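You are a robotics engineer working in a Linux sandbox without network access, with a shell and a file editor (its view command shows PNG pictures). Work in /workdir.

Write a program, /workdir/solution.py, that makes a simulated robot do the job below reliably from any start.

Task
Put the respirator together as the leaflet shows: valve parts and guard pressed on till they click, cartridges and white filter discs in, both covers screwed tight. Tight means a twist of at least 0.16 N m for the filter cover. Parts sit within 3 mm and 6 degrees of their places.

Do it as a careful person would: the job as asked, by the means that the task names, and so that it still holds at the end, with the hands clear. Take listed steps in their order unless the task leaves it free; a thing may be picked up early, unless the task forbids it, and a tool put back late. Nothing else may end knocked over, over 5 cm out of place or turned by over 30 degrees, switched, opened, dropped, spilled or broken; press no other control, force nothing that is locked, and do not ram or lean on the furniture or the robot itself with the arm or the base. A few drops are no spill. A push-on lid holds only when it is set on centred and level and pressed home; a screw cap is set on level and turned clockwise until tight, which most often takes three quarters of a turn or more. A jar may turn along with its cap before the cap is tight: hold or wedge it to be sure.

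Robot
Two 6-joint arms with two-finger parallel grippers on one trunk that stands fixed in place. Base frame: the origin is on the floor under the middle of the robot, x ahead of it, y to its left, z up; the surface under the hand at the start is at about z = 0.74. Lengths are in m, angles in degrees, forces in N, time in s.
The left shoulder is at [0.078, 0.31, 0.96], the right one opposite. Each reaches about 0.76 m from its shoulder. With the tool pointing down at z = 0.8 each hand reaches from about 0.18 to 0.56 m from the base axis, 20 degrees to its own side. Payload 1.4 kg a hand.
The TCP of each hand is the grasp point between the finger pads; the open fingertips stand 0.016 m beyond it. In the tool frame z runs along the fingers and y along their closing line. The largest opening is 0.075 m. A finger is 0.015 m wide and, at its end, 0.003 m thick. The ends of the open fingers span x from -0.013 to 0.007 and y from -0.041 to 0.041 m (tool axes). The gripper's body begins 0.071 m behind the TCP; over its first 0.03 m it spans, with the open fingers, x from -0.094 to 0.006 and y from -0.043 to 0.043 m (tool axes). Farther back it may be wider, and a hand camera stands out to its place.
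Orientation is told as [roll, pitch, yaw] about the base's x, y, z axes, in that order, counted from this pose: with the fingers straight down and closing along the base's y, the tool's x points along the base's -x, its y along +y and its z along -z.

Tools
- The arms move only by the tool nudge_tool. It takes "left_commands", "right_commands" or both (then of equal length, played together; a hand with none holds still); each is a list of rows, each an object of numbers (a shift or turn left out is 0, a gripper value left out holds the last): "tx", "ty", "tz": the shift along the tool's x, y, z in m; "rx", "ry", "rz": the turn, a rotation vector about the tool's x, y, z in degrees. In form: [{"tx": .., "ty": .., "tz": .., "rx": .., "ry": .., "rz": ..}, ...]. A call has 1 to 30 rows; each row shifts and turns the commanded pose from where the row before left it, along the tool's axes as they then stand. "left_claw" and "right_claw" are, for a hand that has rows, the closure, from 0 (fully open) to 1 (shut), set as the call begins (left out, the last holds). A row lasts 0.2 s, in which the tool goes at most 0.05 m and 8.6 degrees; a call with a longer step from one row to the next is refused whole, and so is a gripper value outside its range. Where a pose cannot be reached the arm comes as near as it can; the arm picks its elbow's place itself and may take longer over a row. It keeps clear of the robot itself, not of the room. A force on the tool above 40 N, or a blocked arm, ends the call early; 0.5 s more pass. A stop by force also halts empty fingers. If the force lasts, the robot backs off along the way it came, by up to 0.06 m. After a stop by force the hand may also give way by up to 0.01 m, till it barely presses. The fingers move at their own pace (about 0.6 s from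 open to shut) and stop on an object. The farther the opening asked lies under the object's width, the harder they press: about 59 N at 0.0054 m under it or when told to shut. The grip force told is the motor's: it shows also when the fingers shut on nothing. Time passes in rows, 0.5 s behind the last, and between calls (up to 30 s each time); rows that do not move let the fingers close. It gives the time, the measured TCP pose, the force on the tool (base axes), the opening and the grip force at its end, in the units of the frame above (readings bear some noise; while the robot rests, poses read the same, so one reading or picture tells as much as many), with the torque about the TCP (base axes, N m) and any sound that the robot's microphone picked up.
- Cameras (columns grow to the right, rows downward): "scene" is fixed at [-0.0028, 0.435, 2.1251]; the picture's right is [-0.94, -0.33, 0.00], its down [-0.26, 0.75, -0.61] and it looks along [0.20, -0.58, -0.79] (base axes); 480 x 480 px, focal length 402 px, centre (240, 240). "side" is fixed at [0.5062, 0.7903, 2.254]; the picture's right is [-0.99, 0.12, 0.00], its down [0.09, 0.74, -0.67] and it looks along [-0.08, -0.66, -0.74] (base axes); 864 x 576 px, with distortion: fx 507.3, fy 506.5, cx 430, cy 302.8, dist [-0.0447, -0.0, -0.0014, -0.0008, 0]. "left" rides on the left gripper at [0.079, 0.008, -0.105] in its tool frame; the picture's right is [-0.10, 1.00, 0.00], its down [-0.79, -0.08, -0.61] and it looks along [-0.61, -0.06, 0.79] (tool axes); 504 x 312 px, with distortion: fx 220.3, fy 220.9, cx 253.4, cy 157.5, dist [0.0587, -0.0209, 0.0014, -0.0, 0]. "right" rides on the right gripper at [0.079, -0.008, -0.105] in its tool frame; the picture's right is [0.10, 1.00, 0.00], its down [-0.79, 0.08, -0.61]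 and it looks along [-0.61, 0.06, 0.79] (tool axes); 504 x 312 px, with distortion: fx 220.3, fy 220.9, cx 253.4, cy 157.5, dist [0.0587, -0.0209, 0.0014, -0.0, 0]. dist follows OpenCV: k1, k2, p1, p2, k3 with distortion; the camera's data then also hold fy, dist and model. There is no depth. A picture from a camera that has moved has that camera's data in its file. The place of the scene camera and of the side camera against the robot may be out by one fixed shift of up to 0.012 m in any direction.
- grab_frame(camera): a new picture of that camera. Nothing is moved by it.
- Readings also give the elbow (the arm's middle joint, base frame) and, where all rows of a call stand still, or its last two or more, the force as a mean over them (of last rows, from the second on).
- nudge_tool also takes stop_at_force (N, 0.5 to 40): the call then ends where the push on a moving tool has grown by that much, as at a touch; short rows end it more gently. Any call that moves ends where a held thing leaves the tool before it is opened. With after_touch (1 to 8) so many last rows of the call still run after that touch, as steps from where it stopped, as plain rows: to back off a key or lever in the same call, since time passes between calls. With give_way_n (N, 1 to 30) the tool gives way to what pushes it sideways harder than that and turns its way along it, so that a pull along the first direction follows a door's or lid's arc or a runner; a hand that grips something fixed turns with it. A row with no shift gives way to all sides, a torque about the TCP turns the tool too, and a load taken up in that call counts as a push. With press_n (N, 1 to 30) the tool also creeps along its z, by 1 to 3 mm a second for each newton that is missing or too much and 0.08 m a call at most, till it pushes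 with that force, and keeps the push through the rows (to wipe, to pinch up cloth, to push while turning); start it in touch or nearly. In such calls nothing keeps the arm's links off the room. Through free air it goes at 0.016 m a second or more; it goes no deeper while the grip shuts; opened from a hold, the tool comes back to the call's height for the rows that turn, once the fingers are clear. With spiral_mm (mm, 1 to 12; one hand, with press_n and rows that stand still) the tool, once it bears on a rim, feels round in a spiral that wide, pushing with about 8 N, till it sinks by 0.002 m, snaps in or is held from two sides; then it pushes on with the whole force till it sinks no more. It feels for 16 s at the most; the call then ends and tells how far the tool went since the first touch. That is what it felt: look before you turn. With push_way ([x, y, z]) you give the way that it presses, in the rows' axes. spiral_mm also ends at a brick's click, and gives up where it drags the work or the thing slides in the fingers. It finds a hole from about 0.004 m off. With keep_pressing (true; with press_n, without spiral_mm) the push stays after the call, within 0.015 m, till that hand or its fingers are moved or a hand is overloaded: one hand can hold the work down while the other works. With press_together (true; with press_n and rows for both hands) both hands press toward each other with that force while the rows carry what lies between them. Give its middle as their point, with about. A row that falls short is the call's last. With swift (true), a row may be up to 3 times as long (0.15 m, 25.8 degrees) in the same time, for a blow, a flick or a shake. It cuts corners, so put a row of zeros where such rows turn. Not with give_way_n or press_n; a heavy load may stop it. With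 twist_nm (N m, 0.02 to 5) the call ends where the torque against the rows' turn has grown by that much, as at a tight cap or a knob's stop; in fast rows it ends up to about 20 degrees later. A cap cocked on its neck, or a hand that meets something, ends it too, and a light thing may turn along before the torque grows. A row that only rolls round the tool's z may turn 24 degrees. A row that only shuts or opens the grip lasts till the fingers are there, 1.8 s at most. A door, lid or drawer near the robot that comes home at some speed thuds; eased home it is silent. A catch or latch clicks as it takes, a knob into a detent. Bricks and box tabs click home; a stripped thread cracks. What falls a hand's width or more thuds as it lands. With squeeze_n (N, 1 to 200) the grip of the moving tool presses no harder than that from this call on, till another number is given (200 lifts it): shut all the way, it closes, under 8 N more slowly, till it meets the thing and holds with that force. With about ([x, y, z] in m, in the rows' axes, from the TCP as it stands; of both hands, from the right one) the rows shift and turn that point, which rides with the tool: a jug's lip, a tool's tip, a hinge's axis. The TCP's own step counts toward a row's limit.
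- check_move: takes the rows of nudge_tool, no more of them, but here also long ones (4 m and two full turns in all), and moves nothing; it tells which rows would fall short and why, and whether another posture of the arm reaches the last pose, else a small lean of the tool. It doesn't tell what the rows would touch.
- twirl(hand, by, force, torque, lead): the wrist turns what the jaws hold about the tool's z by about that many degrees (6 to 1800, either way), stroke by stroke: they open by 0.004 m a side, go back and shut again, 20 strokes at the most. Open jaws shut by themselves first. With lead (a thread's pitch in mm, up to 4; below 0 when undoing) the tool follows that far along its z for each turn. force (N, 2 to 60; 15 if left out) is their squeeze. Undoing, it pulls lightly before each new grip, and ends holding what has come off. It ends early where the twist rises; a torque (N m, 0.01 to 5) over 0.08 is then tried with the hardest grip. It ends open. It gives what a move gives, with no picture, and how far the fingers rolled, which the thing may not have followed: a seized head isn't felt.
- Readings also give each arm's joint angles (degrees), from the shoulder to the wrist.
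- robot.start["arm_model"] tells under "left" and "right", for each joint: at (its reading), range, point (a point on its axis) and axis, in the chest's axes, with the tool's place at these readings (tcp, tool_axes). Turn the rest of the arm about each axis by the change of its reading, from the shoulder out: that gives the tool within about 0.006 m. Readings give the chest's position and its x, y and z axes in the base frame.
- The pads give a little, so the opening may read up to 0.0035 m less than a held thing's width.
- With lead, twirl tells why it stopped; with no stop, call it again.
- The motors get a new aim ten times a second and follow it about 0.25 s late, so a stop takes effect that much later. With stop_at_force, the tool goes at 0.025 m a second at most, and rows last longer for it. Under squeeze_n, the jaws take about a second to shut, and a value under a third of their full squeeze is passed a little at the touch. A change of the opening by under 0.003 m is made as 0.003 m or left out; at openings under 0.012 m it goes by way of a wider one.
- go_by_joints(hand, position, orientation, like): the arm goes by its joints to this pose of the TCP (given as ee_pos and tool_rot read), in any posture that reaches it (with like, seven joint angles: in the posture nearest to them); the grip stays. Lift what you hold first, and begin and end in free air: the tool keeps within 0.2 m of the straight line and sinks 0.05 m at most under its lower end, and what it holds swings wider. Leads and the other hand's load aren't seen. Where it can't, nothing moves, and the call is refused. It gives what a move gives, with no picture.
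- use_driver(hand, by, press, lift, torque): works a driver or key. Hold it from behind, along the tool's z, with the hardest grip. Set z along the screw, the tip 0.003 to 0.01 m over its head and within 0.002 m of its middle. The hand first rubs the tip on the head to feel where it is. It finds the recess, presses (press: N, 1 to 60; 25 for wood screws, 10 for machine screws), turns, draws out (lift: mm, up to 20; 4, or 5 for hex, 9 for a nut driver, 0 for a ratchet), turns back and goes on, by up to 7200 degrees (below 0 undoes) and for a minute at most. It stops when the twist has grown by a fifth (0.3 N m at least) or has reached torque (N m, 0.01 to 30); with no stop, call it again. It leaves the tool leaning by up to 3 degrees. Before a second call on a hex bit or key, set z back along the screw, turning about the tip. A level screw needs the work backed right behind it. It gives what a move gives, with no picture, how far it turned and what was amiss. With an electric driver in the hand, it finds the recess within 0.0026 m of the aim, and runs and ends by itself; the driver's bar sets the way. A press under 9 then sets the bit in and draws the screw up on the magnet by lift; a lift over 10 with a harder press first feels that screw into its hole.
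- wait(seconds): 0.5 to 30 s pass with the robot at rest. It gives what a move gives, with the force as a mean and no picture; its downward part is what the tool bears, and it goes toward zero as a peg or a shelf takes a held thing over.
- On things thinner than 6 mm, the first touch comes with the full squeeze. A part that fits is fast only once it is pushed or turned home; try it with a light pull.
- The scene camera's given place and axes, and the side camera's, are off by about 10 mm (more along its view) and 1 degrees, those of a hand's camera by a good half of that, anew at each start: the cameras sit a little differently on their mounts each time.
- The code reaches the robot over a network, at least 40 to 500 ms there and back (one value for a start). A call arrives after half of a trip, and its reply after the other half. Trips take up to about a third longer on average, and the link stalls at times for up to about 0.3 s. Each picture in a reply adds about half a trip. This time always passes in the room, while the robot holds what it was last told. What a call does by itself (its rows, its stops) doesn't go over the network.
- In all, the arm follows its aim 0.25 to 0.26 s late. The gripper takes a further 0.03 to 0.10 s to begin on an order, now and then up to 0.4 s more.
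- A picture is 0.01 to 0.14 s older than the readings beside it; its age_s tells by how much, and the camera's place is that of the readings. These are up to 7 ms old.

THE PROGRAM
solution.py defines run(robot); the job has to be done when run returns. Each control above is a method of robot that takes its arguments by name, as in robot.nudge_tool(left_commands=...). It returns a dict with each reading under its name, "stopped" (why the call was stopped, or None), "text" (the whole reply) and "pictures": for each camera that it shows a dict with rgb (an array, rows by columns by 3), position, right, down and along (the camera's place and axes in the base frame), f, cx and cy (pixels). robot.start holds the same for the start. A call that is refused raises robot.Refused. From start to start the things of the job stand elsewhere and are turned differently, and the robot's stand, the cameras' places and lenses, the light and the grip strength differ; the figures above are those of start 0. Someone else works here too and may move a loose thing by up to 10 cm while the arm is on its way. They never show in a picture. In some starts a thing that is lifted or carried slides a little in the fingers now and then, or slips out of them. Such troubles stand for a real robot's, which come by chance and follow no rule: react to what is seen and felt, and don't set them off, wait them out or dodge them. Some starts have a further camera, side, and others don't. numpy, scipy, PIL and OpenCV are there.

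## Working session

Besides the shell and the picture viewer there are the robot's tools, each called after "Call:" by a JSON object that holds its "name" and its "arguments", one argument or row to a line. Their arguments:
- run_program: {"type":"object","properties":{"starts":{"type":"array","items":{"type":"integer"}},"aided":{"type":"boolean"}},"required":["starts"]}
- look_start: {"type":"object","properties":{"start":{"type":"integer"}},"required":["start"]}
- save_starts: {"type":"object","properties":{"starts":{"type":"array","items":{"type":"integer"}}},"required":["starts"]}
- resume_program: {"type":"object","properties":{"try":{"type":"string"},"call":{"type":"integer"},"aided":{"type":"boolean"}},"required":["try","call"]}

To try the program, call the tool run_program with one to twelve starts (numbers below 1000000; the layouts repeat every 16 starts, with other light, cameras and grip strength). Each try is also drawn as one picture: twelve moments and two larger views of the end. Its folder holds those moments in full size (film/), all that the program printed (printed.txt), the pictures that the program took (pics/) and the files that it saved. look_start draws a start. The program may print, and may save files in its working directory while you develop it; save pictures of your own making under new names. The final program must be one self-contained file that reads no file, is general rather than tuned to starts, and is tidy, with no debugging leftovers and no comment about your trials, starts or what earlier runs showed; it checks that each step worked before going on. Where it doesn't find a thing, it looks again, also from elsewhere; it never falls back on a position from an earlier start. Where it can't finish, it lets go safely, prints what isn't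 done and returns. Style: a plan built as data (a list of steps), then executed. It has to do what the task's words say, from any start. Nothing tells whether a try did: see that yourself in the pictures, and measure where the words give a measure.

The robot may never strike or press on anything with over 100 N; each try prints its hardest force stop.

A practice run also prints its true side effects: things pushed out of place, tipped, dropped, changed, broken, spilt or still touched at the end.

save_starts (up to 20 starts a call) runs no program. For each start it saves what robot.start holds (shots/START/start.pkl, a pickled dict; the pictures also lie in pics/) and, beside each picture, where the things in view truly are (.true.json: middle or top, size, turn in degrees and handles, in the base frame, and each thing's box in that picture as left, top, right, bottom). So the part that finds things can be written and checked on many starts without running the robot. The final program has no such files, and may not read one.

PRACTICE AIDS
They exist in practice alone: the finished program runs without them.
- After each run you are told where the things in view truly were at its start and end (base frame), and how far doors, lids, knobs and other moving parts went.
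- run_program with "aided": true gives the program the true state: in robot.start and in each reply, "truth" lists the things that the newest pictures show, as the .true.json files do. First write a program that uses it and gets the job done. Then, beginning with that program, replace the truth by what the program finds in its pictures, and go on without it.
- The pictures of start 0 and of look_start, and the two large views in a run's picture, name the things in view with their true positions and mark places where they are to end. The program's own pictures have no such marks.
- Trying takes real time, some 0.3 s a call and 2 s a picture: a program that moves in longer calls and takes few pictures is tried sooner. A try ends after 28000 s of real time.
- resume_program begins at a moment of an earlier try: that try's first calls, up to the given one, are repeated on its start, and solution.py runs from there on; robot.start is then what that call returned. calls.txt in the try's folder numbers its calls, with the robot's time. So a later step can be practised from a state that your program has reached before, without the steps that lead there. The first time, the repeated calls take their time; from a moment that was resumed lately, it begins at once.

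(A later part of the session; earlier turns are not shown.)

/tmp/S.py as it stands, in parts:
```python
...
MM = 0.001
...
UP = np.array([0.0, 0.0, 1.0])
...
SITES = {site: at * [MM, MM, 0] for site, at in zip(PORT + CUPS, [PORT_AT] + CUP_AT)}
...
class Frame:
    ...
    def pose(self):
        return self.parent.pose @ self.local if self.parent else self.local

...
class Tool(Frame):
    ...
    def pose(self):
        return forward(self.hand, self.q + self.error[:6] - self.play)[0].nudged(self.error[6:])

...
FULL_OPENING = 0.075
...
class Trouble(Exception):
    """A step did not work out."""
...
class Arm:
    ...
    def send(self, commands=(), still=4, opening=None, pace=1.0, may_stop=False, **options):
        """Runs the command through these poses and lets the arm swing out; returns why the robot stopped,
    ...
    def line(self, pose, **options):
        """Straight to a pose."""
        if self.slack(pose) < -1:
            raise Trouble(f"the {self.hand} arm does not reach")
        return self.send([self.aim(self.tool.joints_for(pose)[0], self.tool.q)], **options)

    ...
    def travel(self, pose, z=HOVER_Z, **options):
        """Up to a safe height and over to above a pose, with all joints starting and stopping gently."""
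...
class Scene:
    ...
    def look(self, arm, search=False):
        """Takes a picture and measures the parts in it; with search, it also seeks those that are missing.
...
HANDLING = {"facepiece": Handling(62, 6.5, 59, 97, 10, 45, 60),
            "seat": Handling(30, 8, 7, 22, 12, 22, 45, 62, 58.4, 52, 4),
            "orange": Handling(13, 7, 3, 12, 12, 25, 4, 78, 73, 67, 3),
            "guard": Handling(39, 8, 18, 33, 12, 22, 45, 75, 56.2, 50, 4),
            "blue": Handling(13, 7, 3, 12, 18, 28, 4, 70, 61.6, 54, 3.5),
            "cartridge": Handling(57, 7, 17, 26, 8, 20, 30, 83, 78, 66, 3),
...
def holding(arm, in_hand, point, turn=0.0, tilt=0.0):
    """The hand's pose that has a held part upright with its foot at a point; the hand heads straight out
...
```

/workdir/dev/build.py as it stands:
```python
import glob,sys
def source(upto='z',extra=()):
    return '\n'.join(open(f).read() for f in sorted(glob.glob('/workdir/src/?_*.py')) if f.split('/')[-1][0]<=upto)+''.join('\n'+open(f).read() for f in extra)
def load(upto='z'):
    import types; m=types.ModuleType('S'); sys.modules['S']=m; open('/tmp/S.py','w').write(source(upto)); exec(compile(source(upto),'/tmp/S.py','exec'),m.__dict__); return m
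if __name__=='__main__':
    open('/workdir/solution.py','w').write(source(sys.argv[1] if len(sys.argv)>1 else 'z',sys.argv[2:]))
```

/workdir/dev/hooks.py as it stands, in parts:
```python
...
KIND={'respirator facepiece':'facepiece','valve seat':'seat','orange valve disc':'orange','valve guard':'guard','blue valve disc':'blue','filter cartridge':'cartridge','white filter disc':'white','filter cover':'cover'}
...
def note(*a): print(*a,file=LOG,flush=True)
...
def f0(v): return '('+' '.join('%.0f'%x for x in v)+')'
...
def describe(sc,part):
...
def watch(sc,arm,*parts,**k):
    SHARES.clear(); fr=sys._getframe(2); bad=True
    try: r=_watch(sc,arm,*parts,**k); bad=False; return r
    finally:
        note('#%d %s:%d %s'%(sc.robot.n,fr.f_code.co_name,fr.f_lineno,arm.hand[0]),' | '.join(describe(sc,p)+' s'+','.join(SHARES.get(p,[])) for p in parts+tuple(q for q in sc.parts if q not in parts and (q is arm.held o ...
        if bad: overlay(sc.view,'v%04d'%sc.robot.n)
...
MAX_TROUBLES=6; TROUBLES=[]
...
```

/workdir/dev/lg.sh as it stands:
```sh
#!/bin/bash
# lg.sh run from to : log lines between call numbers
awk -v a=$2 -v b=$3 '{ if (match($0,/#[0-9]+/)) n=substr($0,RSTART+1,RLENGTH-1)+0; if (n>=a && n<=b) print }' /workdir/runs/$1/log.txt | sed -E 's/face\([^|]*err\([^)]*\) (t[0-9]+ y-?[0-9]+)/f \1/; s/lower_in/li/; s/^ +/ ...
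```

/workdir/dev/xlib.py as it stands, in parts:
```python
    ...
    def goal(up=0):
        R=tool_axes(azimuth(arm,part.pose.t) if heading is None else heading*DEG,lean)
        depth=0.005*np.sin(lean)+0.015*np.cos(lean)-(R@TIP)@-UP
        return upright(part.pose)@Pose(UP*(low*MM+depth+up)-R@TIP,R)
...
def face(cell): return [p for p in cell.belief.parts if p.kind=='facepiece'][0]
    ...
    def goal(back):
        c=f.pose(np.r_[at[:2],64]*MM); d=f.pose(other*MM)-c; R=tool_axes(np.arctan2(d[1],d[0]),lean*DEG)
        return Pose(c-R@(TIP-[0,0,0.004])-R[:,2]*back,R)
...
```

```bash
cd /workdir; grep -n ">> #[0-9]* \(fit\|take\|lower_in\|put_down\)" runs/049_start73/log.txt | sed -n 1,32p | cut -c1-110; dev/lg.sh 049_start73 480 748 150 | grep -E "^#[0-9]+ (li|descend)|!!" | sed -E 's/f t[0-9]+ y-?[0-9]+ //' | tail -32
```

```text
27:>> #75 fit press the valve seat into the small port t=146 real=140
28:>> #76 take right seat lean 12 turn 0 cost 5.7 t=146 real=141
43:>> #104 lower_in port in hand(2.5 -0.0 23.1)(-12 -0 -56) t=180 real=174
67:>> #147 fit press the orange disc onto the seat's pin t=231 real=252
68:>> #148 take right orange lean 12 turn 10 cost 5.9 t=231 real=254
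82:>> #174 lower_in port in hand(2.2 -0.3 17.4)(-12 0 -56) t=264 real=288
107:>> #213 fit press the guard on t=312 real=372
108:>> #214 take right guard lean 12 turn 20 cost 6.1 t=312 real=374
123:>> #242 lower_in port in hand(3.9 0.1 32.6)(-12 -0 -56) t=346 real=408
155:>> #307 fit press a blue disc onto the pin in one cup t=420 real=531
156:>> #310 take left facepiece lean 10 turn 4 cost 0.5 t=427 real=538
174:>> #349 put_down (366 -22 822) t=474 real=582
182:>> #369 take left blue lean 34 turn -70 cost 23.2 t=499 real=622
196:>> #396 lower_in second cup in hand(4.0 0.0 17.2)(-31 0 -48) t=536 real=658
225:>> #455 fit press a blue disc onto the pin in the other cup t=605 real=764
226:>> #457 take right blue lean -2 turn -40 cost 48.2 t=613 real=769
240:>> #488 lower_in first cup in hand(8.0 -4.7 19.0)(0 1 -57) t=651 real=809
347:>> #747 fit press a blue disc onto the pin in the other cup t=900 real=1265
349:>> #753 put_down (417 -299 763) t=915 real=1289
357:>> #773 take right blue lean 18 turn 0 cost 5.7 t=941 real=1330
371:>> #801 lower_in first cup in hand(3.7 -0.4 18.7)(-19 -0 -54) t=975 real=1365
428:>> #934 fit put one cartridge in t=1116 real=1593
429:>> #935 take right cartridge lean 8 turn 0 cost 5.7 t=1116 real=1596
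436:>> #942 fit put one cartridge in t=1129 real=1603
437:>> #943 take right cartridge lean 8 turn -29 cost 6.2 t=1129 real=1606
451:>> #972 lower_in first cup in hand(1.1 0.2 31.5)(-8 -0 -57) t=1164 real=1638
471:>> #1012 fit put the other cartridge in t=1210 real=1700
472:>> #1014 take left cartridge lean 8 turn 9 cost 6.8 t=1215 real=1704
488:>> #1045 lower_in second cup in hand(4.1 0.1 32.2)(-8 0 -57) t=1254 real=1744
508:>> #1090 fit lay a white disc on one cartridge t=1303 real=1812
509:>> #1092 take right white lean 10 turn 0 cost 5.7 t=1311 real=1818
523:>> #1119 lower_in first cup in hand(-0.8 -0.7 13.7)(-7 3 -57) t=1344 real=1851
#492 li:1739 r s86 | blue on(-5.8 4.9 149.0) t3.8 true(-6.2 8.4 145.0) t2 s6!,6!,95 F(-5 -3 -1) w12.9
#495 li:1742 r s87 | blue on(-1.8 0.9 90.6) t8.6 true(-3.1 3.7 86.0) t2 s100 F(1 1 2) w12.9
#498 li:1742 r s84 | blue on(1.4 0.8 75.4) t2.1 true(-0.2 3.0 70.0) t5 s91 F(-5 -3 -0) w12.9
#506 li:1752 r s88 | blue on(-0.3 0.2 69.7) t1.0 true(-1.4 2.3 65.0) t5 s90 F(4 2 -0) w12.9
#522 li:1761 r s86 | blue on(0.6 -1.9 60.4) t2.2 true(-0.8 0.1 56.0) t7 s83 F(-4 -2 2) w12.9
#528 descend:1726 r s86 | blue on(0.2 -1.9 60.1) t3.0 true(0.2 -0.1 56.0) t7 s83 F(-3 -2 5) w12.9
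#532 li:1771 r s84 | blue on(0.3 -1.7 60.3) t3.7 true(0.2 -0.1 56.0) t7 s85 F(-1 -0 4) w12.9
#534 li:1778 r s86 | blue on(0.6 -2.3 61.5) t3.9 true(0.2 -0.1 56.0) t7 s85 F(-1 -0 4) w12.9
#576 li:1761 r s79 | blue on(0.3 -2.2 60.8) t5.7 true(-0.4 0.3 56.0) t7 s82 F(-2 -1 2) w12.9
#606 li:1761 r s85 | blue on(0.4 -2.7 60.7) t9.0 true(-0.2 -0.6 57.0) t7 s87 F(-2 -1 2) w12.9
#639 li:1761 r s83 | blue on(-0.6 3.1 64.2) t8.9 true(-1.7 6.0 61.0) t6 s93 F(-2 -1 5) w12.9
#641 li:1778 r s83 | blue on(-1.0 4.3 61.9) t9.5 true(-1.7 6.0 61.0) t6 s100 F(-2 -1 4) w12.9
#654 li:1761 r s84 | blue on(-1.0 -0.3 61.3) t11.3 true(-1.7 1.9 60.0) t7 s97 F(-3 -2 2) w12.9
#668 li:1761 r s83 | blue on(1.3 0.8 62.5) t11.9 true(0.7 3.3 61.0) t7 s97 F(-1 -0 3) w12.9
#681 li:1761 r s88 | blue on(-1.4 -0.6 61.8) t12.3 true(-1.7 1.9 60.0) t8 s100 F(0 0 3) w12.9
#702 li:1761 r s84 | blue on(1.5 -0.1 62.7) t13.2 true(0.5 2.3 61.0) t8 s97 F(-0 -0 3) w12.9
#704 li:1778 r s83 | blue on(1.2 0.2 61.7) t13.5 true(0.5 2.3 60.0) t8 s100 F(-1 -0 3) w12.9
#718 li:1761 r s82 | blue on(-1.9 1.2 61.7) t12.8 true(-2.4 3.1 61.0) t7 s100 F(-2 -1 2) w12.9
#745 li:1761 r s83 | blue on(1.4 0.7 62.3) t13.5 true(0.5 2.3 61.0) t8 s100 F(-3 -1 3) w12.9
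!! #746 li: the blue valve disc does not go into its place
!! #746 fit: the blue valve disc does not go into its place
```

```bash
cd /workdir; cat > dev/x_drop.py <<'EOF'
DROPS={}; MAX_TROUBLES=8
_lower=lower_in
def lower_in(sc,arm,site):
    if not DROPS:
        rng=np.random.default_rng(int(abs(sc.robot.start['left_ee_pos'][0])*1e5)+int(abs(sc.robot.start['right_ee_pos'][1])*1e4)*7)
        DROPS.update({k:int(rng.integers(3)) for k in rng.choice(['seat','orange','guard','blue','cartridge','white','cover'],3,replace=False)}); DROPS['_']=0; note('>> drops',DROPS)
    part=arm.held; stage=DROPS.pop(part.kind,None)
    if stage is None: return _lower(sc,arm,site)
    how=HANDLING[part.kind]; goal=holding(arm,part.local,sc.face.pose(SITES[site]+UP*(how.above+20)*MM))
    if stage==0: goal=holding(arm,part.local,0.8*goal(part.local.t)+0.2*part.pose.t)
    arm.travel(goal); watch(sc,arm,sc.face)
    if stage==2: arm.line(goal); watch(sc,arm,sc.face)
    note('>> #%d DROP'%sc.robot.n,stage,describe(sc,part))
    arm.send(still=3,opening=min((how.width+6)*MM,FULL_OPENING),may_stop=True); arm.send(still=5,opening=0,may_stop=True); sc.look(arm); note('>> #%d DROPPED'%sc.robot.n,describe(sc,part),[(f0(np.array(t['centre'])*1000),t['tilt']) for t in sc.robot.seen if KIND.get(t['name'])==part.kind])
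    raise Trouble('dropped on purpose')
EOF
python3 dev/build.py z dev/hooks.py dev/x_drop.py; python3 -c "import solution"; rm -f log.txt; cp -r src /tmp/src_051
```

```text
(no output)
```

Call:
{"name": "run_program", "arguments": {
  "starts": [75,76,77,78,79,32,34,35,37,38],
  "aided": true
}}

```text
start 75: the program ran to its end; ended at 2458 s after 1653 calls; force stops 0; side effects: none; picture: runs/051_start75/film.png
truly, at the start (base frame, m): respirator facepiece middle [0.456, -0.101, 0.787], turned -94.0 degrees; filter cartridge middle [0.557, 0.041, 0.761], turned 20.0 degrees; white filter disc middle [0.377, 0.171, 0.758], turned -94.0 degrees; filter cartridge middle [0.44, -0.279, 0.761], turned -80.0 degrees; white filter disc middle [0.338, -0.357, 0.758], turned -94.0 degrees; valve seat middle [0.318, -0.015, 0.761], turned -94.0 degrees; orange valve disc middle [0.325, -0.09, 0.754], turned -115.0 degrees; valve guard middle [0.309, -0.145, 0.765], turned -174.0 degrees; blue valve disc middle [0.403, 0.033, 0.754], turned 115.0 degrees; filter cover middle [0.488, 0.237, 0.763], turned 120.0 degrees; blue valve disc middle [0.335, -0.293, 0.754], turned -118.0 degrees; filter cover middle [0.457, -0.371, 0.765], turned -94.0 degrees; respirator board middle [0.407, -0.097, 0.748], turned -94.0 degrees; respirator leaflet middle [0.71, -0.114, 0.873], turned -90.0 degrees
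truly, at the end (base frame, m): respirator facepiece middle [0.37, -0.081, 0.787], turned -109.0 degrees; filter cartridge middle [0.395, -0.039, 0.827], turned -27.0 degrees; white filter disc middle [0.396, -0.039, 0.843], turned -113.0 degrees; filter cartridge middle [0.363, -0.13, 0.827], turned -84.0 degrees; white filter disc middle [0.364, -0.129, 0.843], turned -81.0 degrees; valve seat middle [0.321, -0.064, 0.811], turned -101.0 degrees; valve guard middle [0.321, -0.064, 0.815], turned 157.0 degrees; blue valve disc middle [0.395, -0.039, 0.808], turned 92.0 degrees; filter cover middle [0.395, -0.039, 0.834], turned 54.0 degrees; blue valve disc middle [0.364, -0.13, 0.808], turned -120.0 degrees; filter cover middle [0.364, -0.13, 0.834], turned -85.0 degrees; respirator board middle [0.407, -0.097, 0.748], turned -94.0 degrees
press the valve seat into the small port: dropped on purpose
press the guard on: dropped on purpose
lay a white disc on one cartridge: dropped on purpose
lay a white disc on the other cartridge: the fingers do not get round the white filter disc
The respirator is put together.

start 76: the program ran to its end; ended at 3636 s after 1842 calls; force stops 0; side effects: none; picture: runs/051_start76/film.png
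truly, at the start (base frame, m): respirator facepiece middle [0.594, -0.036, 0.787], turned -58.0 degrees; filter cartridge middle [0.506, 0.128, 0.761], turned 102.0 degrees; white filter disc middle [0.47, 0.215, 0.758], turned -90.0 degrees; filter cartridge middle [0.551, -0.198, 0.761], turned 31.0 degrees; white filter disc middle [0.47, -0.315, 0.758], turned -90.0 degrees; valve seat middle [0.419, -0.022, 0.759], turned 3.0 degrees; orange valve disc middle [0.463, -0.057, 0.754], turned 180.0 degrees; valve guard middle [0.408, -0.133, 0.765], turned -137.0 degrees; blue valve disc middle [0.406, 0.154, 0.754], turned -155.0 degrees; filter cover middle [0.559, 0.248, 0.765], turned 19.0 degrees; blue valve disc middle [0.463, -0.239, 0.754], turned -26.0 degrees; filter cover middle [0.665, -0.337, 0.765], turned -87.0 degrees
truly, at the end (base frame, m): respirator facepiece middle [0.431, -0.057, 0.787], turned -69.0 degrees; filter cartridge middle [0.506, 0.128, 0.761], turned 102.0 degrees; white filter disc middle [0.47, 0.215, 0.758], turned -90.0 degrees; filter cartridge middle [0.501, -0.138, 0.777], turned 54.0 degrees; white filter disc middle [0.47, -0.315, 0.758], turned -90.0 degrees; valve seat middle [0.382, -0.075, 0.811], turned -22.0 degrees; orange valve disc middle [0.382, -0.075, 0.821], turned 171.0 degrees; valve guard middle [0.382, -0.075, 0.815], turned -149.0 degrees; blue valve disc middle [0.423, -0.008, 0.808], turned -172.0 degrees; filter cover middle [0.559, 0.248, 0.765], turned 18.0 degrees; blue valve disc middle [0.457, -0.098, 0.808], turned -7.0 degrees; filter cover middle [0.665, -0.337, 0.765], turned -87.0 degrees
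press the guard on: dropped on purpose
put one cartridge in: dropped on purpose
put one cartridge in: cannot find the cartridge
put one cartridge in: cannot find the cartridge
put one cartridge in: cannot find the cartridge
put one cartridge in: cannot find the cartridge
put one cartridge in: cannot find the cartridge
put one cartridge in: cannot find the cartridge
put one cartridge in: cannot find the cartridge
ABORTED

start 77: the program ran to its end; ended at 4038 s after 1690 calls; force stops 0; side effects: none; picture: runs/051_start77/film.png
truly, at the start (base frame, m): respirator facepiece middle [0.518, 0.018, 0.787], turned 106.0 degrees; filter cartridge middle [0.55, 0.179, 0.761], turned -93.0 degrees; white filter disc middle [0.393, 0.28, 0.758], turned -89.0 degrees; filter cartridge middle [0.572, -0.142, 0.761], turned 89.0 degrees; white filter disc middle [0.398, -0.25, 0.758], turned -89.0 degrees; valve seat middle [0.384, 0.089, 0.759], turned -54.0 degrees; orange valve disc middle [0.391, -0.007, 0.754], turned 51.0 degrees; valve guard middle [0.356, -0.083, 0.765], turned 152.0 degrees; blue valve disc middle [0.431, 0.154, 0.754], turned -161.0 degrees; filter cover middle [0.418, 0.409, 0.757], turned -167.0 degrees; blue valve disc middle [0.307, -0.176, 0.754], turned 26.0 degrees; filter cover middle [0.582, -0.256, 0.765], turned 31.0 degrees; respirator board middle [0.445, 0.015, 0.748], turned -89.0 degrees
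truly, at the end (base frame, m): respirator facepiece middle [0.45, -0.13, 0.787], turned 96.0 degrees; filter cartridge middle [0.55, 0.179, 0.761], turned -93.0 degrees; white filter disc middle [0.393, 0.28, 0.758], turned -89.0 degrees; filter cartridge middle [0.572, -0.142, 0.761], turned 89.0 degrees; white filter disc middle [0.398, -0.25, 0.758], turned -89.0 degrees; valve seat middle [0.502, -0.125, 0.811], turned -90.0 degrees; orange valve disc middle [0.502, -0.125, 0.821], turned 40.0 degrees; valve guard middle [0.47, -0.13, 0.822], turned -35.0 degrees; blue valve disc middle [0.431, 0.154, 0.754], turned -161.0 degrees; filter cover middle [0.418, 0.409, 0.757], turned -167.0 degrees; blue valve disc middle [0.307, -0.176, 0.754], turned 26.0 degrees; filter cover middle [0.582, -0.256, 0.765], turned 31.0 degrees; respirator board middle [0.445, 0.015, 0.748], turned -89.0 degrees
press the valve seat into the small port: dropped on purpose
press the guard on: dropped on purpose
press the guard on: cannot find the valve guard
press the guard on: cannot find the valve guard
press the guard on: the valve guard has moved
press the guard on: cannot find the valve guard
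press the guard on: cannot find the valve guard
press the guard on: cannot find the valve guard
press the guard on: cannot find the valve guard
ABORTED

start 78: the program ran to its end; ended at 2517 s after 2472 calls; force stops 0; side effects: mask valve1 is still touched; picture: runs/051_start78/film.png
truly, at the start (base frame, m): respirator facepiece middle [0.481, -0.027, 0.787], turned -171.0 degrees; filter cartridge middle [0.266, 0.094, 0.758], turned 89.0 degrees; white filter disc middle [0.389, 0.224, 0.758], turned -93.0 degrees; filter cartridge middle [0.507, -0.193, 0.761], turned -98.0 degrees; white filter disc middle [0.362, -0.306, 0.758], turned -93.0 degrees; valve seat middle [0.334, 0.036, 0.761], turned -93.0 degrees; orange valve disc middle [0.326, -0.038, 0.754], turned -93.0 degrees; valve guard middle [0.311, -0.126, 0.765], turned 162.0 degrees; blue valve disc middle [0.377, -0.221, 0.754], turned 71.0 degrees; filter cover middle [0.48, 0.217, 0.765], turned -58.0 degrees; blue valve disc middle [0.549, -0.282, 0.754], turned 82.0 degrees; filter cover middle [0.301, -0.21, 0.765], turned -111.0 degrees; respirator board middle [0.426, -0.044, 0.748], turned -93.0 degrees; respirator leaflet middle [0.712, -0.12, 0.873], turned -91.0 degrees
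truly, at the end (base frame, m): respirator facepiece middle [0.397, -0.028, 0.787], turned 106.0 degrees; filter cartridge middle [0.263, 0.094, 0.758], turned 90.0 degrees; white filter disc middle [0.39, 0.224, 0.758], turned -93.0 degrees; filter cartridge middle [0.508, -0.193, 0.761], turned -98.0 degrees; white filter disc middle [0.363, -0.305, 0.758], turned -93.0 degrees; valve seat middle [0.447, -0.014, 0.811], turned -169.0 degrees; orange valve disc middle [0.447, -0.014, 0.821], turned -167.0 degrees; valve guard middle [0.447, -0.014, 0.815], turned 101.0 degrees; blue valve disc middle [0.401, -0.077, 0.809], turned 93.0 degrees; filter cover middle [0.48, 0.217, 0.765], turned -58.0 degrees; blue valve disc middle [0.399, -0.08, 0.821], turned 111.0 degrees; filter cover middle [0.301, -0.21, 0.765], turned -111.0 degrees; respirator board middle [0.426, -0.043, 0.748], turned -93.0 degrees; respirator leaflet middle [0.712, -0.12, 0.873], turned -91.0 degrees
press the orange disc onto the seat's pin: the orange valve disc has moved
press a blue disc onto the pin in one cup: dropped on purpose
press a blue disc onto the pin in one cup: the blue valve disc does not go into its place
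press a blue disc onto the pin in one cup: the blue valve disc does not go into its place
press a blue disc onto the pin in one cup: the blue valve disc does not go into its place
press a blue disc onto the pin in one cup: the blue valve disc does not go into its place
press a blue disc onto the pin in one cup: the blue valve disc does not go into its place
press a blue disc onto the pin in one cup: the blue valve disc does not go into its place
press a blue disc onto the pin in one cup: the blue valve disc does not go into its place
ABORTED

start 79: the program ran to its end; ended at 1638 s after 1014 calls; force stops 0; side effects: none; picture: runs/051_start79/film.png
truly, at the start (base frame, m): respirator facepiece middle [0.575, -0.112, 0.787], turned -95.0 degrees; filter cartridge middle [0.462, 0.075, 0.761], turned -74.0 degrees; white filter disc middle [0.476, 0.171, 0.758], turned -91.0 degrees; filter cartridge middle [0.465, -0.246, 0.761], turned 80.0 degrees; white filter disc middle [0.468, -0.359, 0.758], turned -91.0 degrees; valve seat middle [0.405, -0.093, 0.759], turned 110.0 degrees; orange valve disc middle [0.469, -0.108, 0.754], turned 172.0 degrees; valve guard middle [0.452, -0.172, 0.765], turned 159.0 degrees; blue valve disc middle [0.667, 0.198, 0.754], turned -139.0 degrees; filter cover middle [0.564, 0.255, 0.762], turned -164.0 degrees; blue valve disc middle [0.464, -0.432, 0.751], turned -72.0 degrees; filter cover middle [0.62, -0.352, 0.765], turned -34.0 degrees; respirator board middle [0.522, -0.095, 0.748], turned -91.0 degrees
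truly, at the end (base frame, m): respirator facepiece middle [0.429, -0.107, 0.787], turned -74.0 degrees; filter cartridge middle [0.462, 0.075, 0.761], turned -74.0 degrees; white filter disc middle [0.476, 0.171, 0.758], turned -91.0 degrees; filter cartridge middle [0.465, -0.246, 0.761], turned 80.0 degrees; white filter disc middle [0.468, -0.359, 0.758], turned -91.0 degrees; valve seat middle [0.379, -0.121, 0.811], turned 114.0 degrees; orange valve disc middle [0.379, -0.121, 0.821], turned 172.0 degrees; valve guard middle [0.379, -0.121, 0.815], turned -164.0 degrees; blue valve disc middle [0.425, -0.058, 0.808], turned -173.0 degrees; filter cover middle [0.564, 0.255, 0.762], turned -164.0 degrees; blue valve disc middle [0.445, -0.186, 0.756], turned -43.0 degrees; filter cover middle [0.62, -0.352, 0.765], turned -34.0 degrees; respirator board middle [0.522, -0.095, 0.748], turned -91.0 degrees; respirator leaflet middle [0.79, -0.062, 0.873], turned -90.0 degrees
press a blue disc onto the pin in one cup: dropped on purpose
press a blue disc onto the pin in one cup: cannot find the blue valve disc
press a blue disc onto the pin in one cup: cannot find the blue valve disc
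press a blue disc onto the pin in one cup: cannot find the blue valve disc
press a blue disc onto the pin in the other cup: no way to take the blue valve disc
press a blue disc onto the pin in the other cup: no way to take the blue valve disc
press a blue disc onto the pin in the other cup: no way to take the blue valve disc
press a blue disc onto the pin in the other cup: no way to take the blue valve disc
press a blue disc onto the pin in the other cup: no way to take the blue valve disc
ABORTED

start 32: the program ran to its end; ended at 2798 s after 1978 calls; force stops 0; side effects: none; picture: runs/051_start32/film.png
truly, at the start (base frame, m): respirator facepiece middle [0.518, -0.086, 0.787], turned -74.0 degrees; filter cartridge middle [0.483, 0.104, 0.761], turned 92.0 degrees; white filter disc middle [0.404, 0.205, 0.758], turned -86.0 degrees; filter cartridge middle [0.478, -0.238, 0.761], turned 108.0 degrees; white filter disc middle [0.439, -0.324, 0.758], turned -86.0 degrees; valve seat middle [0.37, -0.017, 0.76], turned -7.0 degrees; orange valve disc middle [0.396, -0.067, 0.754], turned 139.0 degrees; valve guard middle [0.37, -0.134, 0.765], turned -101.0 degrees; blue valve disc middle [0.551, 0.184, 0.754], turned 152.0 degrees; filter cover middle [0.531, 0.277, 0.765], turned 25.0 degrees; blue valve disc middle [0.34, -0.271, 0.754], turned 131.0 degrees; filter cover middle [0.595, -0.289, 0.765], turned -137.0 degrees; respirator board middle [0.471, -0.056, 0.748], turned -86.0 degrees
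truly, at the end (base frame, m): respirator facepiece middle [0.383, -0.064, 0.787], turned -103.0 degrees; white filter disc middle [0.405, -0.02, 0.843], turned -141.0 degrees; filter cartridge middle [0.382, -0.113, 0.827], turned 104.0 degrees; white filter disc middle [0.382, -0.113, 0.843], turned -81.0 degrees; valve seat middle [0.333, -0.052, 0.811], turned -52.0 degrees; orange valve disc middle [0.333, -0.052, 0.821], turned 112.0 degrees; valve guard middle [0.333, -0.052, 0.815], turned -131.0 degrees; blue valve disc middle [0.405, -0.02, 0.808], turned 129.0 degrees; filter cover middle [0.382, -0.113, 0.834], turned -22.0 degrees; blue valve disc middle [0.382, -0.113, 0.808], turned 124.0 degrees; filter cover middle [0.405, -0.02, 0.834], turned -125.0 degrees
press the orange disc onto the seat's pin: dropped on purpose
press a blue disc onto the pin in one cup: dropped on purpose
press a blue disc onto the pin in the other cup: the blue valve disc has moved
put one cartridge in: the right arm stopped: stopped in row 8 (right hand): the held thing left the tool; the commanded pose is now the measured one
put one cartridge in: the cartridge has slipped out
set one cover on: the filter cover does not go into its place
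The respirator is put together.

start 34: the program ran to its end; ended at 489 s after 346 calls; force stops 0; side effects: none; picture: runs/051_start34/film.png
truly, at the start (base frame, m): respirator facepiece middle [0.519, -0.15, 0.787], turned -90.0 degrees; filter cartridge middle [0.3, 0.007, 0.758], turned 91.0 degrees; white filter disc middle [0.42, 0.115, 0.758], turned -90.0 degrees; filter cartridge middle [0.469, -0.299, 0.761], turned -60.0 degrees; white filter disc middle [0.42, -0.415, 0.758], turned -90.0 degrees; valve seat middle [0.412, -0.051, 0.759], turned -65.0 degrees; orange valve disc middle [0.382, -0.128, 0.754], turned -32.0 degrees; valve guard middle [0.397, -0.208, 0.765], turned 14.0 degrees; blue valve disc middle [0.308, -0.132, 0.75], turned 64.0 degrees; filter cover middle [0.573, 0.13, 0.765], turned 98.0 degrees; blue valve disc middle [0.62, -0.38, 0.754], turned -85.0 degrees; filter cover middle [0.334, -0.298, 0.765], turned 157.0 degrees; respirator board middle [0.47, -0.15, 0.748], turned -90.0 degrees
truly, at the end (base frame, m): respirator facepiece middle [0.517, -0.145, 0.787], turned -84.0 degrees; filter cartridge middle [0.299, 0.007, 0.758], turned 91.0 degrees; white filter disc middle [0.42, 0.115, 0.758], turned -90.0 degrees; filter cartridge middle [0.469, -0.299, 0.761], turned -60.0 degrees; white filter disc middle [0.42, -0.415, 0.758], turned -90.0 degrees; valve seat middle [0.465, -0.15, 0.811], turned -75.0 degrees; orange valve disc middle [0.482, -0.221, 0.756], turned 50.0 degrees; valve guard middle [0.397, -0.208, 0.765], turned 14.0 degrees; blue valve disc middle [0.308, -0.132, 0.75], turned 62.0 degrees; filter cover middle [0.573, 0.13, 0.765], turned 98.0 degrees; blue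 valve disc middle [0.62, -0.38, 0.754], turned -85.0 degrees; filter cover middle [0.334, -0.298, 0.765], turned 157.0 degrees; respirator board middle [0.47, -0.15, 0.748], turned -90.0 degrees; respirator leaflet middle [0.763, -0.115, 0.873], turned -91.0 degrees
press the valve seat into the small port: dropped on purpose
press the orange disc onto the seat's pin: dropped on purpose
press the orange disc onto the seat's pin: the right arm stopped: stopped in row 4 (right hand): the held thing left the tool; the commanded pose is now the measured one
press the orange disc onto the seat's pin: the orange valve disc has moved
press the orange disc onto the seat's pin: the orange valve disc has moved
press the orange disc onto the seat's pin: the orange valve disc has moved
press the orange disc onto the seat's pin: the orange valve disc has moved
press the orange disc onto the seat's pin: the orange valve disc has moved
press the orange disc onto the seat's pin: the orange valve disc has moved
ABORTED

start 35: the program ran to its end; ended at 4900 s after 5625 calls; force stops 0; side effects: mask guard is still touched; picture: runs/051_start35/film.png
truly, at the start (base frame, m): respirator facepiece middle [0.469, 0.009, 0.787], turned -88.0 degrees; filter cartridge middle [0.579, 0.31, 0.758], turned 158.0 degrees; white filter disc middle [0.363, 0.271, 0.758], turned -88.0 degrees; filter cartridge middle [0.556, -0.144, 0.761], turned 72.0 degrees; white filter disc middle [0.378, -0.259, 0.758], turned -88.0 degrees; valve seat middle [0.341, 0.052, 0.759], turned -92.0 degrees; orange valve disc middle [0.32, 0.004, 0.754], turned -88.0 degrees; valve guard middle [0.358, -0.068, 0.765], turned 113.0 degrees; blue valve disc middle [0.278,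 0.198, 0.754], turned -135.0 degrees; filter cover middle [0.341, 0.361, 0.761], turned -94.0 degrees; blue valve disc middle [0.509, -0.261, 0.754], turned -31.0 degrees; filter cover middle [0.258, -0.084, 0.762], turned 79.0 degrees; respirator board middle [0.42, 0.007, 0.748], turned -88.0 degrees; respirator leaflet middle [0.707, 0.0, 0.873], turned -90.0 degrees
truly, at the end (base frame, m): respirator facepiece middle [0.494, -0.006, 0.787], turned -87.0 degrees; filter cartridge middle [0.596, 0.31, 0.753], turned 160.0 degrees; white filter disc middle [0.365, 0.27, 0.758], turned -88.0 degrees; filter cartridge middle [0.559, -0.145, 0.761], turned 72.0 degrees; white filter disc middle [0.38, -0.26, 0.758], turned -88.0 degrees; valve seat middle [0.442, -0.009, 0.811], turned -88.0 degrees; orange valve disc middle [0.442, -0.009, 0.821], turned -82.0 degrees; valve guard middle [0.449, -0.018, 0.844], turned -174.0 degrees; blue valve disc middle [0.28, 0.197, 0.754], turned -135.0 degrees; filter cover middle [0.343, 0.365, 0.761], turned -94.0 degrees; blue valve disc middle [0.511, -0.262, 0.754], turned -31.0 degrees; filter cover middle [0.253, -0.085, 0.762], turned 80.0 degrees; respirator board middle [0.423, 0.006, 0.748], turned -88.0 degrees; respirator leaflet middle [0.707, 0.0, 0.873], turned -90.0 degrees
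press the orange disc onto the seat's pin: dropped on purpose
press the guard on: dropped on purpose
press the guard on: the valve guard does not go into its place
press the guard on: the valve guard does not go into its place
press the guard on: the valve guard does not go into its place
press the guard on: the valve guard does not go into its place
press the guard on: the valve guard does not go into its place
press the guard on: the valve guard does not go into its place
press the guard on: the valve guard does not go into its place
ABORTED

start 37: the program ran to its end; ended at 3046 s after 2041 calls; force stops 0; side effects: none; picture: runs/051_start37/film.png
truly, at the start (base frame, m): respirator facepiece middle [0.469, -0.1, 0.787], turned -90.0 degrees; filter cartridge middle [0.512, 0.045, 0.761], turned -99.0 degrees; white filter disc middle [0.37, 0.165, 0.758], turned -90.0 degrees; filter cartridge middle [0.404, -0.454, 0.757], turned -39.0 degrees; white filter disc middle [0.37, -0.365, 0.758], turned -90.0 degrees; valve seat middle [0.352, -0.013, 0.76], turned -100.0 degrees; orange valve disc middle [0.338, -0.093, 0.754], turned -126.0 degrees; valve guard middle [0.305, -0.168, 0.765], turned -12.0 degrees; blue valve disc middle [0.291, 0.141, 0.754], turned 29.0 degrees; filter cover middle [0.484, 0.217, 0.765], turned -124.0 degrees; blue valve disc middle [0.577, -0.139, 0.752], turned 113.0 degrees; filter cover middle [0.538, -0.343, 0.765], turned -90.0 degrees; respirator board middle [0.42, -0.1, 0.748], turned -90.0 degrees; respirator leaflet middle [0.713, -0.096, 0.873], turned -91.0 degrees
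truly, at the end (base frame, m): respirator facepiece middle [0.394, 0.041, 0.787], turned -91.0 degrees; filter cartridge middle [0.405, 0.089, 0.827], turned -101.0 degrees; white filter disc middle [0.405, 0.085, 0.843], turned -61.0 degrees; filter cartridge middle [0.404, -0.008, 0.827], turned 27.0 degrees; white filter disc middle [0.404, -0.007, 0.843], turned -36.0 degrees; valve seat middle [0.343, 0.041, 0.811], turned -120.0 degrees; orange valve disc middle [0.343, 0.041, 0.821], turned -141.0 degrees; valve guard middle [0.343, 0.041, 0.815], turned -8.0 degrees; blue valve disc middle [0.405, 0.089, 0.808], turned 48.0 degrees; filter cover middle [0.46, 0.172, 0.765], turned 74.0 degrees; blue valve disc middle [0.404, -0.007, 0.808], turned 158.0 degrees; filter cover middle [0.538, -0.343, 0.765], turned -90.0 degrees; respirator board middle [0.42, -0.1, 0.748], turned -90.0 degrees
press the valve seat into the small port: dropped on purpose
press the orange disc onto the seat's pin: the orange valve disc does not go into its place
press the guard on: dropped on purpose
set one cover on: dropped on purpose
set one cover on: cannot find the filter cover
set one cover on: cannot find the filter cover
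set one cover on: cannot find the filter cover
set one cover on: cannot find the filter cover
set one cover on: cannot find the filter cover
ABORTED

start 38: the program ran to its end; ended at 2635 s after 1377 calls; force stops 0; side effects: none; picture: runs/051_start38/film.png
truly, at the start (base frame, m): respirator facepiece middle [0.471, 0.035, 0.787], turned -177.0 degrees; filter cartridge middle [0.296, 0.385, 0.759], turned 176.0 degrees; white filter disc middle [0.368, 0.311, 0.758], turned -91.0 degrees; filter cartridge middle [0.49, -0.09, 0.761], turned -90.0 degrees; white filter disc middle [0.362, -0.219, 0.758], turned -91.0 degrees; valve seat middle [0.309, 0.068, 0.759], turned 170.0 degrees; orange valve disc middle [0.381, 0.144, 0.754], turned 175.0 degrees; valve guard middle [0.319, -0.028, 0.765], turned -91.0 degrees; blue valve disc middle [0.268, 0.221, 0.754], turned 87.0 degrees; filter cover middle [0.503, 0.345, 0.765], turned -19.0 degrees; blue valve disc middle [0.509, 0.154, 0.754], turned 132.0 degrees; filter cover middle [0.521, -0.218, 0.765], turned 83.0 degrees; respirator board middle [0.415, 0.046, 0.748], turned -91.0 degrees
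truly, at the end (base frame, m): respirator facepiece middle [0.47, 0.036, 0.787], turned -177.0 degrees; filter cartridge middle [0.296, 0.386, 0.759], turned 176.0 degrees; white filter disc middle [0.368, 0.311, 0.758], turned -91.0 degrees; filter cartridge middle [0.49, -0.09, 0.761], turned -90.0 degrees; white filter disc middle [0.362, -0.219, 0.758], turned -91.0 degrees; valve seat middle [0.467, 0.088, 0.811], turned -174.0 degrees; orange valve disc middle [0.475, 0.064, 0.803], turned 171.0 degrees; valve guard middle [0.319, -0.028, 0.765], turned -91.0 degrees; blue valve disc middle [0.268, 0.221, 0.754], turned 87.0 degrees; filter cover middle [0.503, 0.345, 0.765], turned -19.0 degrees; blue valve disc middle [0.509, 0.154, 0.754], turned 132.0 degrees; filter cover middle [0.521, -0.218, 0.765], turned 83.0 degrees
press the orange disc onto the seat's pin: dropped on purpose
press the orange disc onto the seat's pin: cannot find the orange valve disc
press the orange disc onto the seat's pin: cannot find the orange valve disc
press the orange disc onto the seat's pin: cannot find the orange valve disc
press the orange disc onto the seat's pin: cannot find the orange valve disc
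press the orange disc onto the seat's pin: cannot find the orange valve disc
press the orange disc onto the seat's pin: cannot find the orange valve disc
press the orange disc onto the seat's pin: cannot find the orange valve disc
press the orange disc onto the seat's pin: cannot find the orange valve disc
ABORTED
```

```bash
cd /workdir; for s in 75 76 77 78 79 32 34 35 37 38; do echo "== $s"; grep -E 'DROP' runs/051_start$s/log.txt | sed -E 's/^>> #[0-9]+ //; s/DROPPED.*(\[.*\])/ -> \1/' | paste - - | cut -c1-200; done; python3 - <<'EOF'
import cv2,numpy as np,glob
ims=[]
for s in (76,77,78,79,34,35,37,38):
    f=sorted(glob.glob(f'/workdir/runs/051_start{s}/film/*'))
    print(s,len(f),f[-1].split('/')[-1],end='; ')
EOF
```

```text
== 75
DROP 1 seat on(0.1 -2.0 138.6) t0.9 true(-0.3 -1.4 138.0) t0	 -> [('(404 -97 812)', 0)]
DROP 1 guar on(0.9 -2.9 126.6) t1.4 true(0.7 -1.4 127.0) t1	 -> [('(404 -97 816)', 0)]
DROP 1 whit on(-0.6 -2.1 147.5) t0.7 true(0.5 -3.0 146.0) t1	 -> [('(377 171 758)', 0), ('(382 -135 843)', 0)]
== 76
DROP 1 guar on(-0.2 -0.6 127.1) t1.4 true(-0.4 0.6 127.0) t0	 -> [('(508 -115 816)', 0)]
DROP 0 cart(477 -124 893) t0 err(1 -5 -1) t0	 -> [('(506 128 761)', 0), ('(501 -138 777)', 90)]
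== 77
DROP 2 seat on(0.8 -2.8 86.4) t1.3 true(-0.5 -1.6 86.0) t2	 -> [('(501 -124 812)', 0)]
DROP 0 guar(461 -114 891) t0 err(-8 4 -2) t0	 -> [('(470 -130 822)', 130)]
== 78
DROP 2 blue on(1.0 -0.7 87.6) t1.0 true(1.8 -1.5 87.0) t1	 -> [('(394 -79 809)', 0), ('(549 -282 754)', 0)]
== 79
DROP 0 blue(460 -204 899) t1 err(6 2 1) t2	 -> [('(667 198 754)', 0), ('(445 -186 756)', 132)]
== 32
DROP 0 oran(457 -88 896) t0 err(5 5 2) t1	 -> [('(390 -58 754)', 0)]
DROP 2 blue on(-0.9 1.9 90.0) t0.7 true(-1.4 2.8 90.0) t1	 -> [('(551 184 754)', 0), ('(408 -116 809)', 0)]
== 34
DROP 1 seat on(-1.0 -0.6 140.6) t1.3 true(-1.0 -0.3 140.0) t2	 -> [('(467 -150 812)', 0)]
DROP 2 oran on(0.4 0.5 96.8) t1.2 true(1.0 1.7 98.0) t1	 -> [('(482 -219 754)', 180)]
== 35
DROP 2 oran on(-0.2 -0.9 101.4) t0.6 true(-0.8 -0.3 103.0) t1	 -> [('(413 5 826)', 25)]
DROP 0 guar(412 -11 894) t0 err(6 -2 0) t0	 -> [('(364 -66 765)', 180)]
== 37
DROP 1 seat on(-1.6 -2.7 139.8) t1.2 true(-2.0 -1.3 139.0) t1	 -> [('(417 -100 814)', 4)]
DROP 2 guar on(1.1 -0.4 94.5) t2.0 true(1.8 -0.3 95.0) t0	 -> [('(415 -99 816)', 0)]
DROP 0 cove(417 112 898) t0 err(-5 -3 -0) t0	 -> [('(460 172 765)', 180), ('(538 -343 765)', 0)]
== 38
DROP 2 oran on(-1.3 0.5 99.8) t1.7 true(-1.6 1.7 100.0) t0	 -> [('(475 64 803)', 152)]
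76 12 11_3636s.png; 77 12 11_4038s.png; 78 12 11_2517s.png; 79 12 11_1638s.png; 34 12 11_489s.png; 35 12 11_4900s.png; 37 12 11_3046s.png; 38 12 11_2635s.png; 
```

```bash
cd /workdir; cat > dev/t83.py <<'EOF'
import pickle,cv2,numpy as np,re,sys
rows=[]
for s in (76,77,79,34,35,37,38):
    txt=open(f'/workdir/runs/051_start{s}/log.txt').read(); n0=int(re.findall(r'#(\d+) DROPPED',txt)[-1])
    L=[l for l in pickle.load(open(f'/workdir/runs/051_start{s}/log.pkl','rb')) if 'refused' not in l[2]]
    ns=[n for n in range(n0+1,len(L)) if L[n][0]=='grab_frame'][:3]; print(s,n0,ns,re.findall(r'>> #(\d+) fit',txt[txt.rindex('DROPPED'):])[:1])
    row=[cv2.imdecode(np.frombuffer(list(L[n][2]['pictures'].values())[0]['rgb'],np.uint8),1)[::-1,::-1] for n in ns]
    rows.append(np.hstack(row))
cv2.imwrite('/tmp/a.jpg',np.vstack(rows[:4])); cv2.imwrite('/tmp/b.jpg',np.vstack(rows[4:]))
EOF
python3 dev/t83.py
```

```text
76 673 [676, 679, 682] ['673']
77 358 [361, 364, 368] ['358']
79 453 [456, 459, 462] ['453']
34 207 [212, 215, 219] ['209']
35 353 [357, 360, 363] ['353']
37 1253 [1256, 1259, 1262] ['1253']
38 158 [163, 166, 169] ['160']
```

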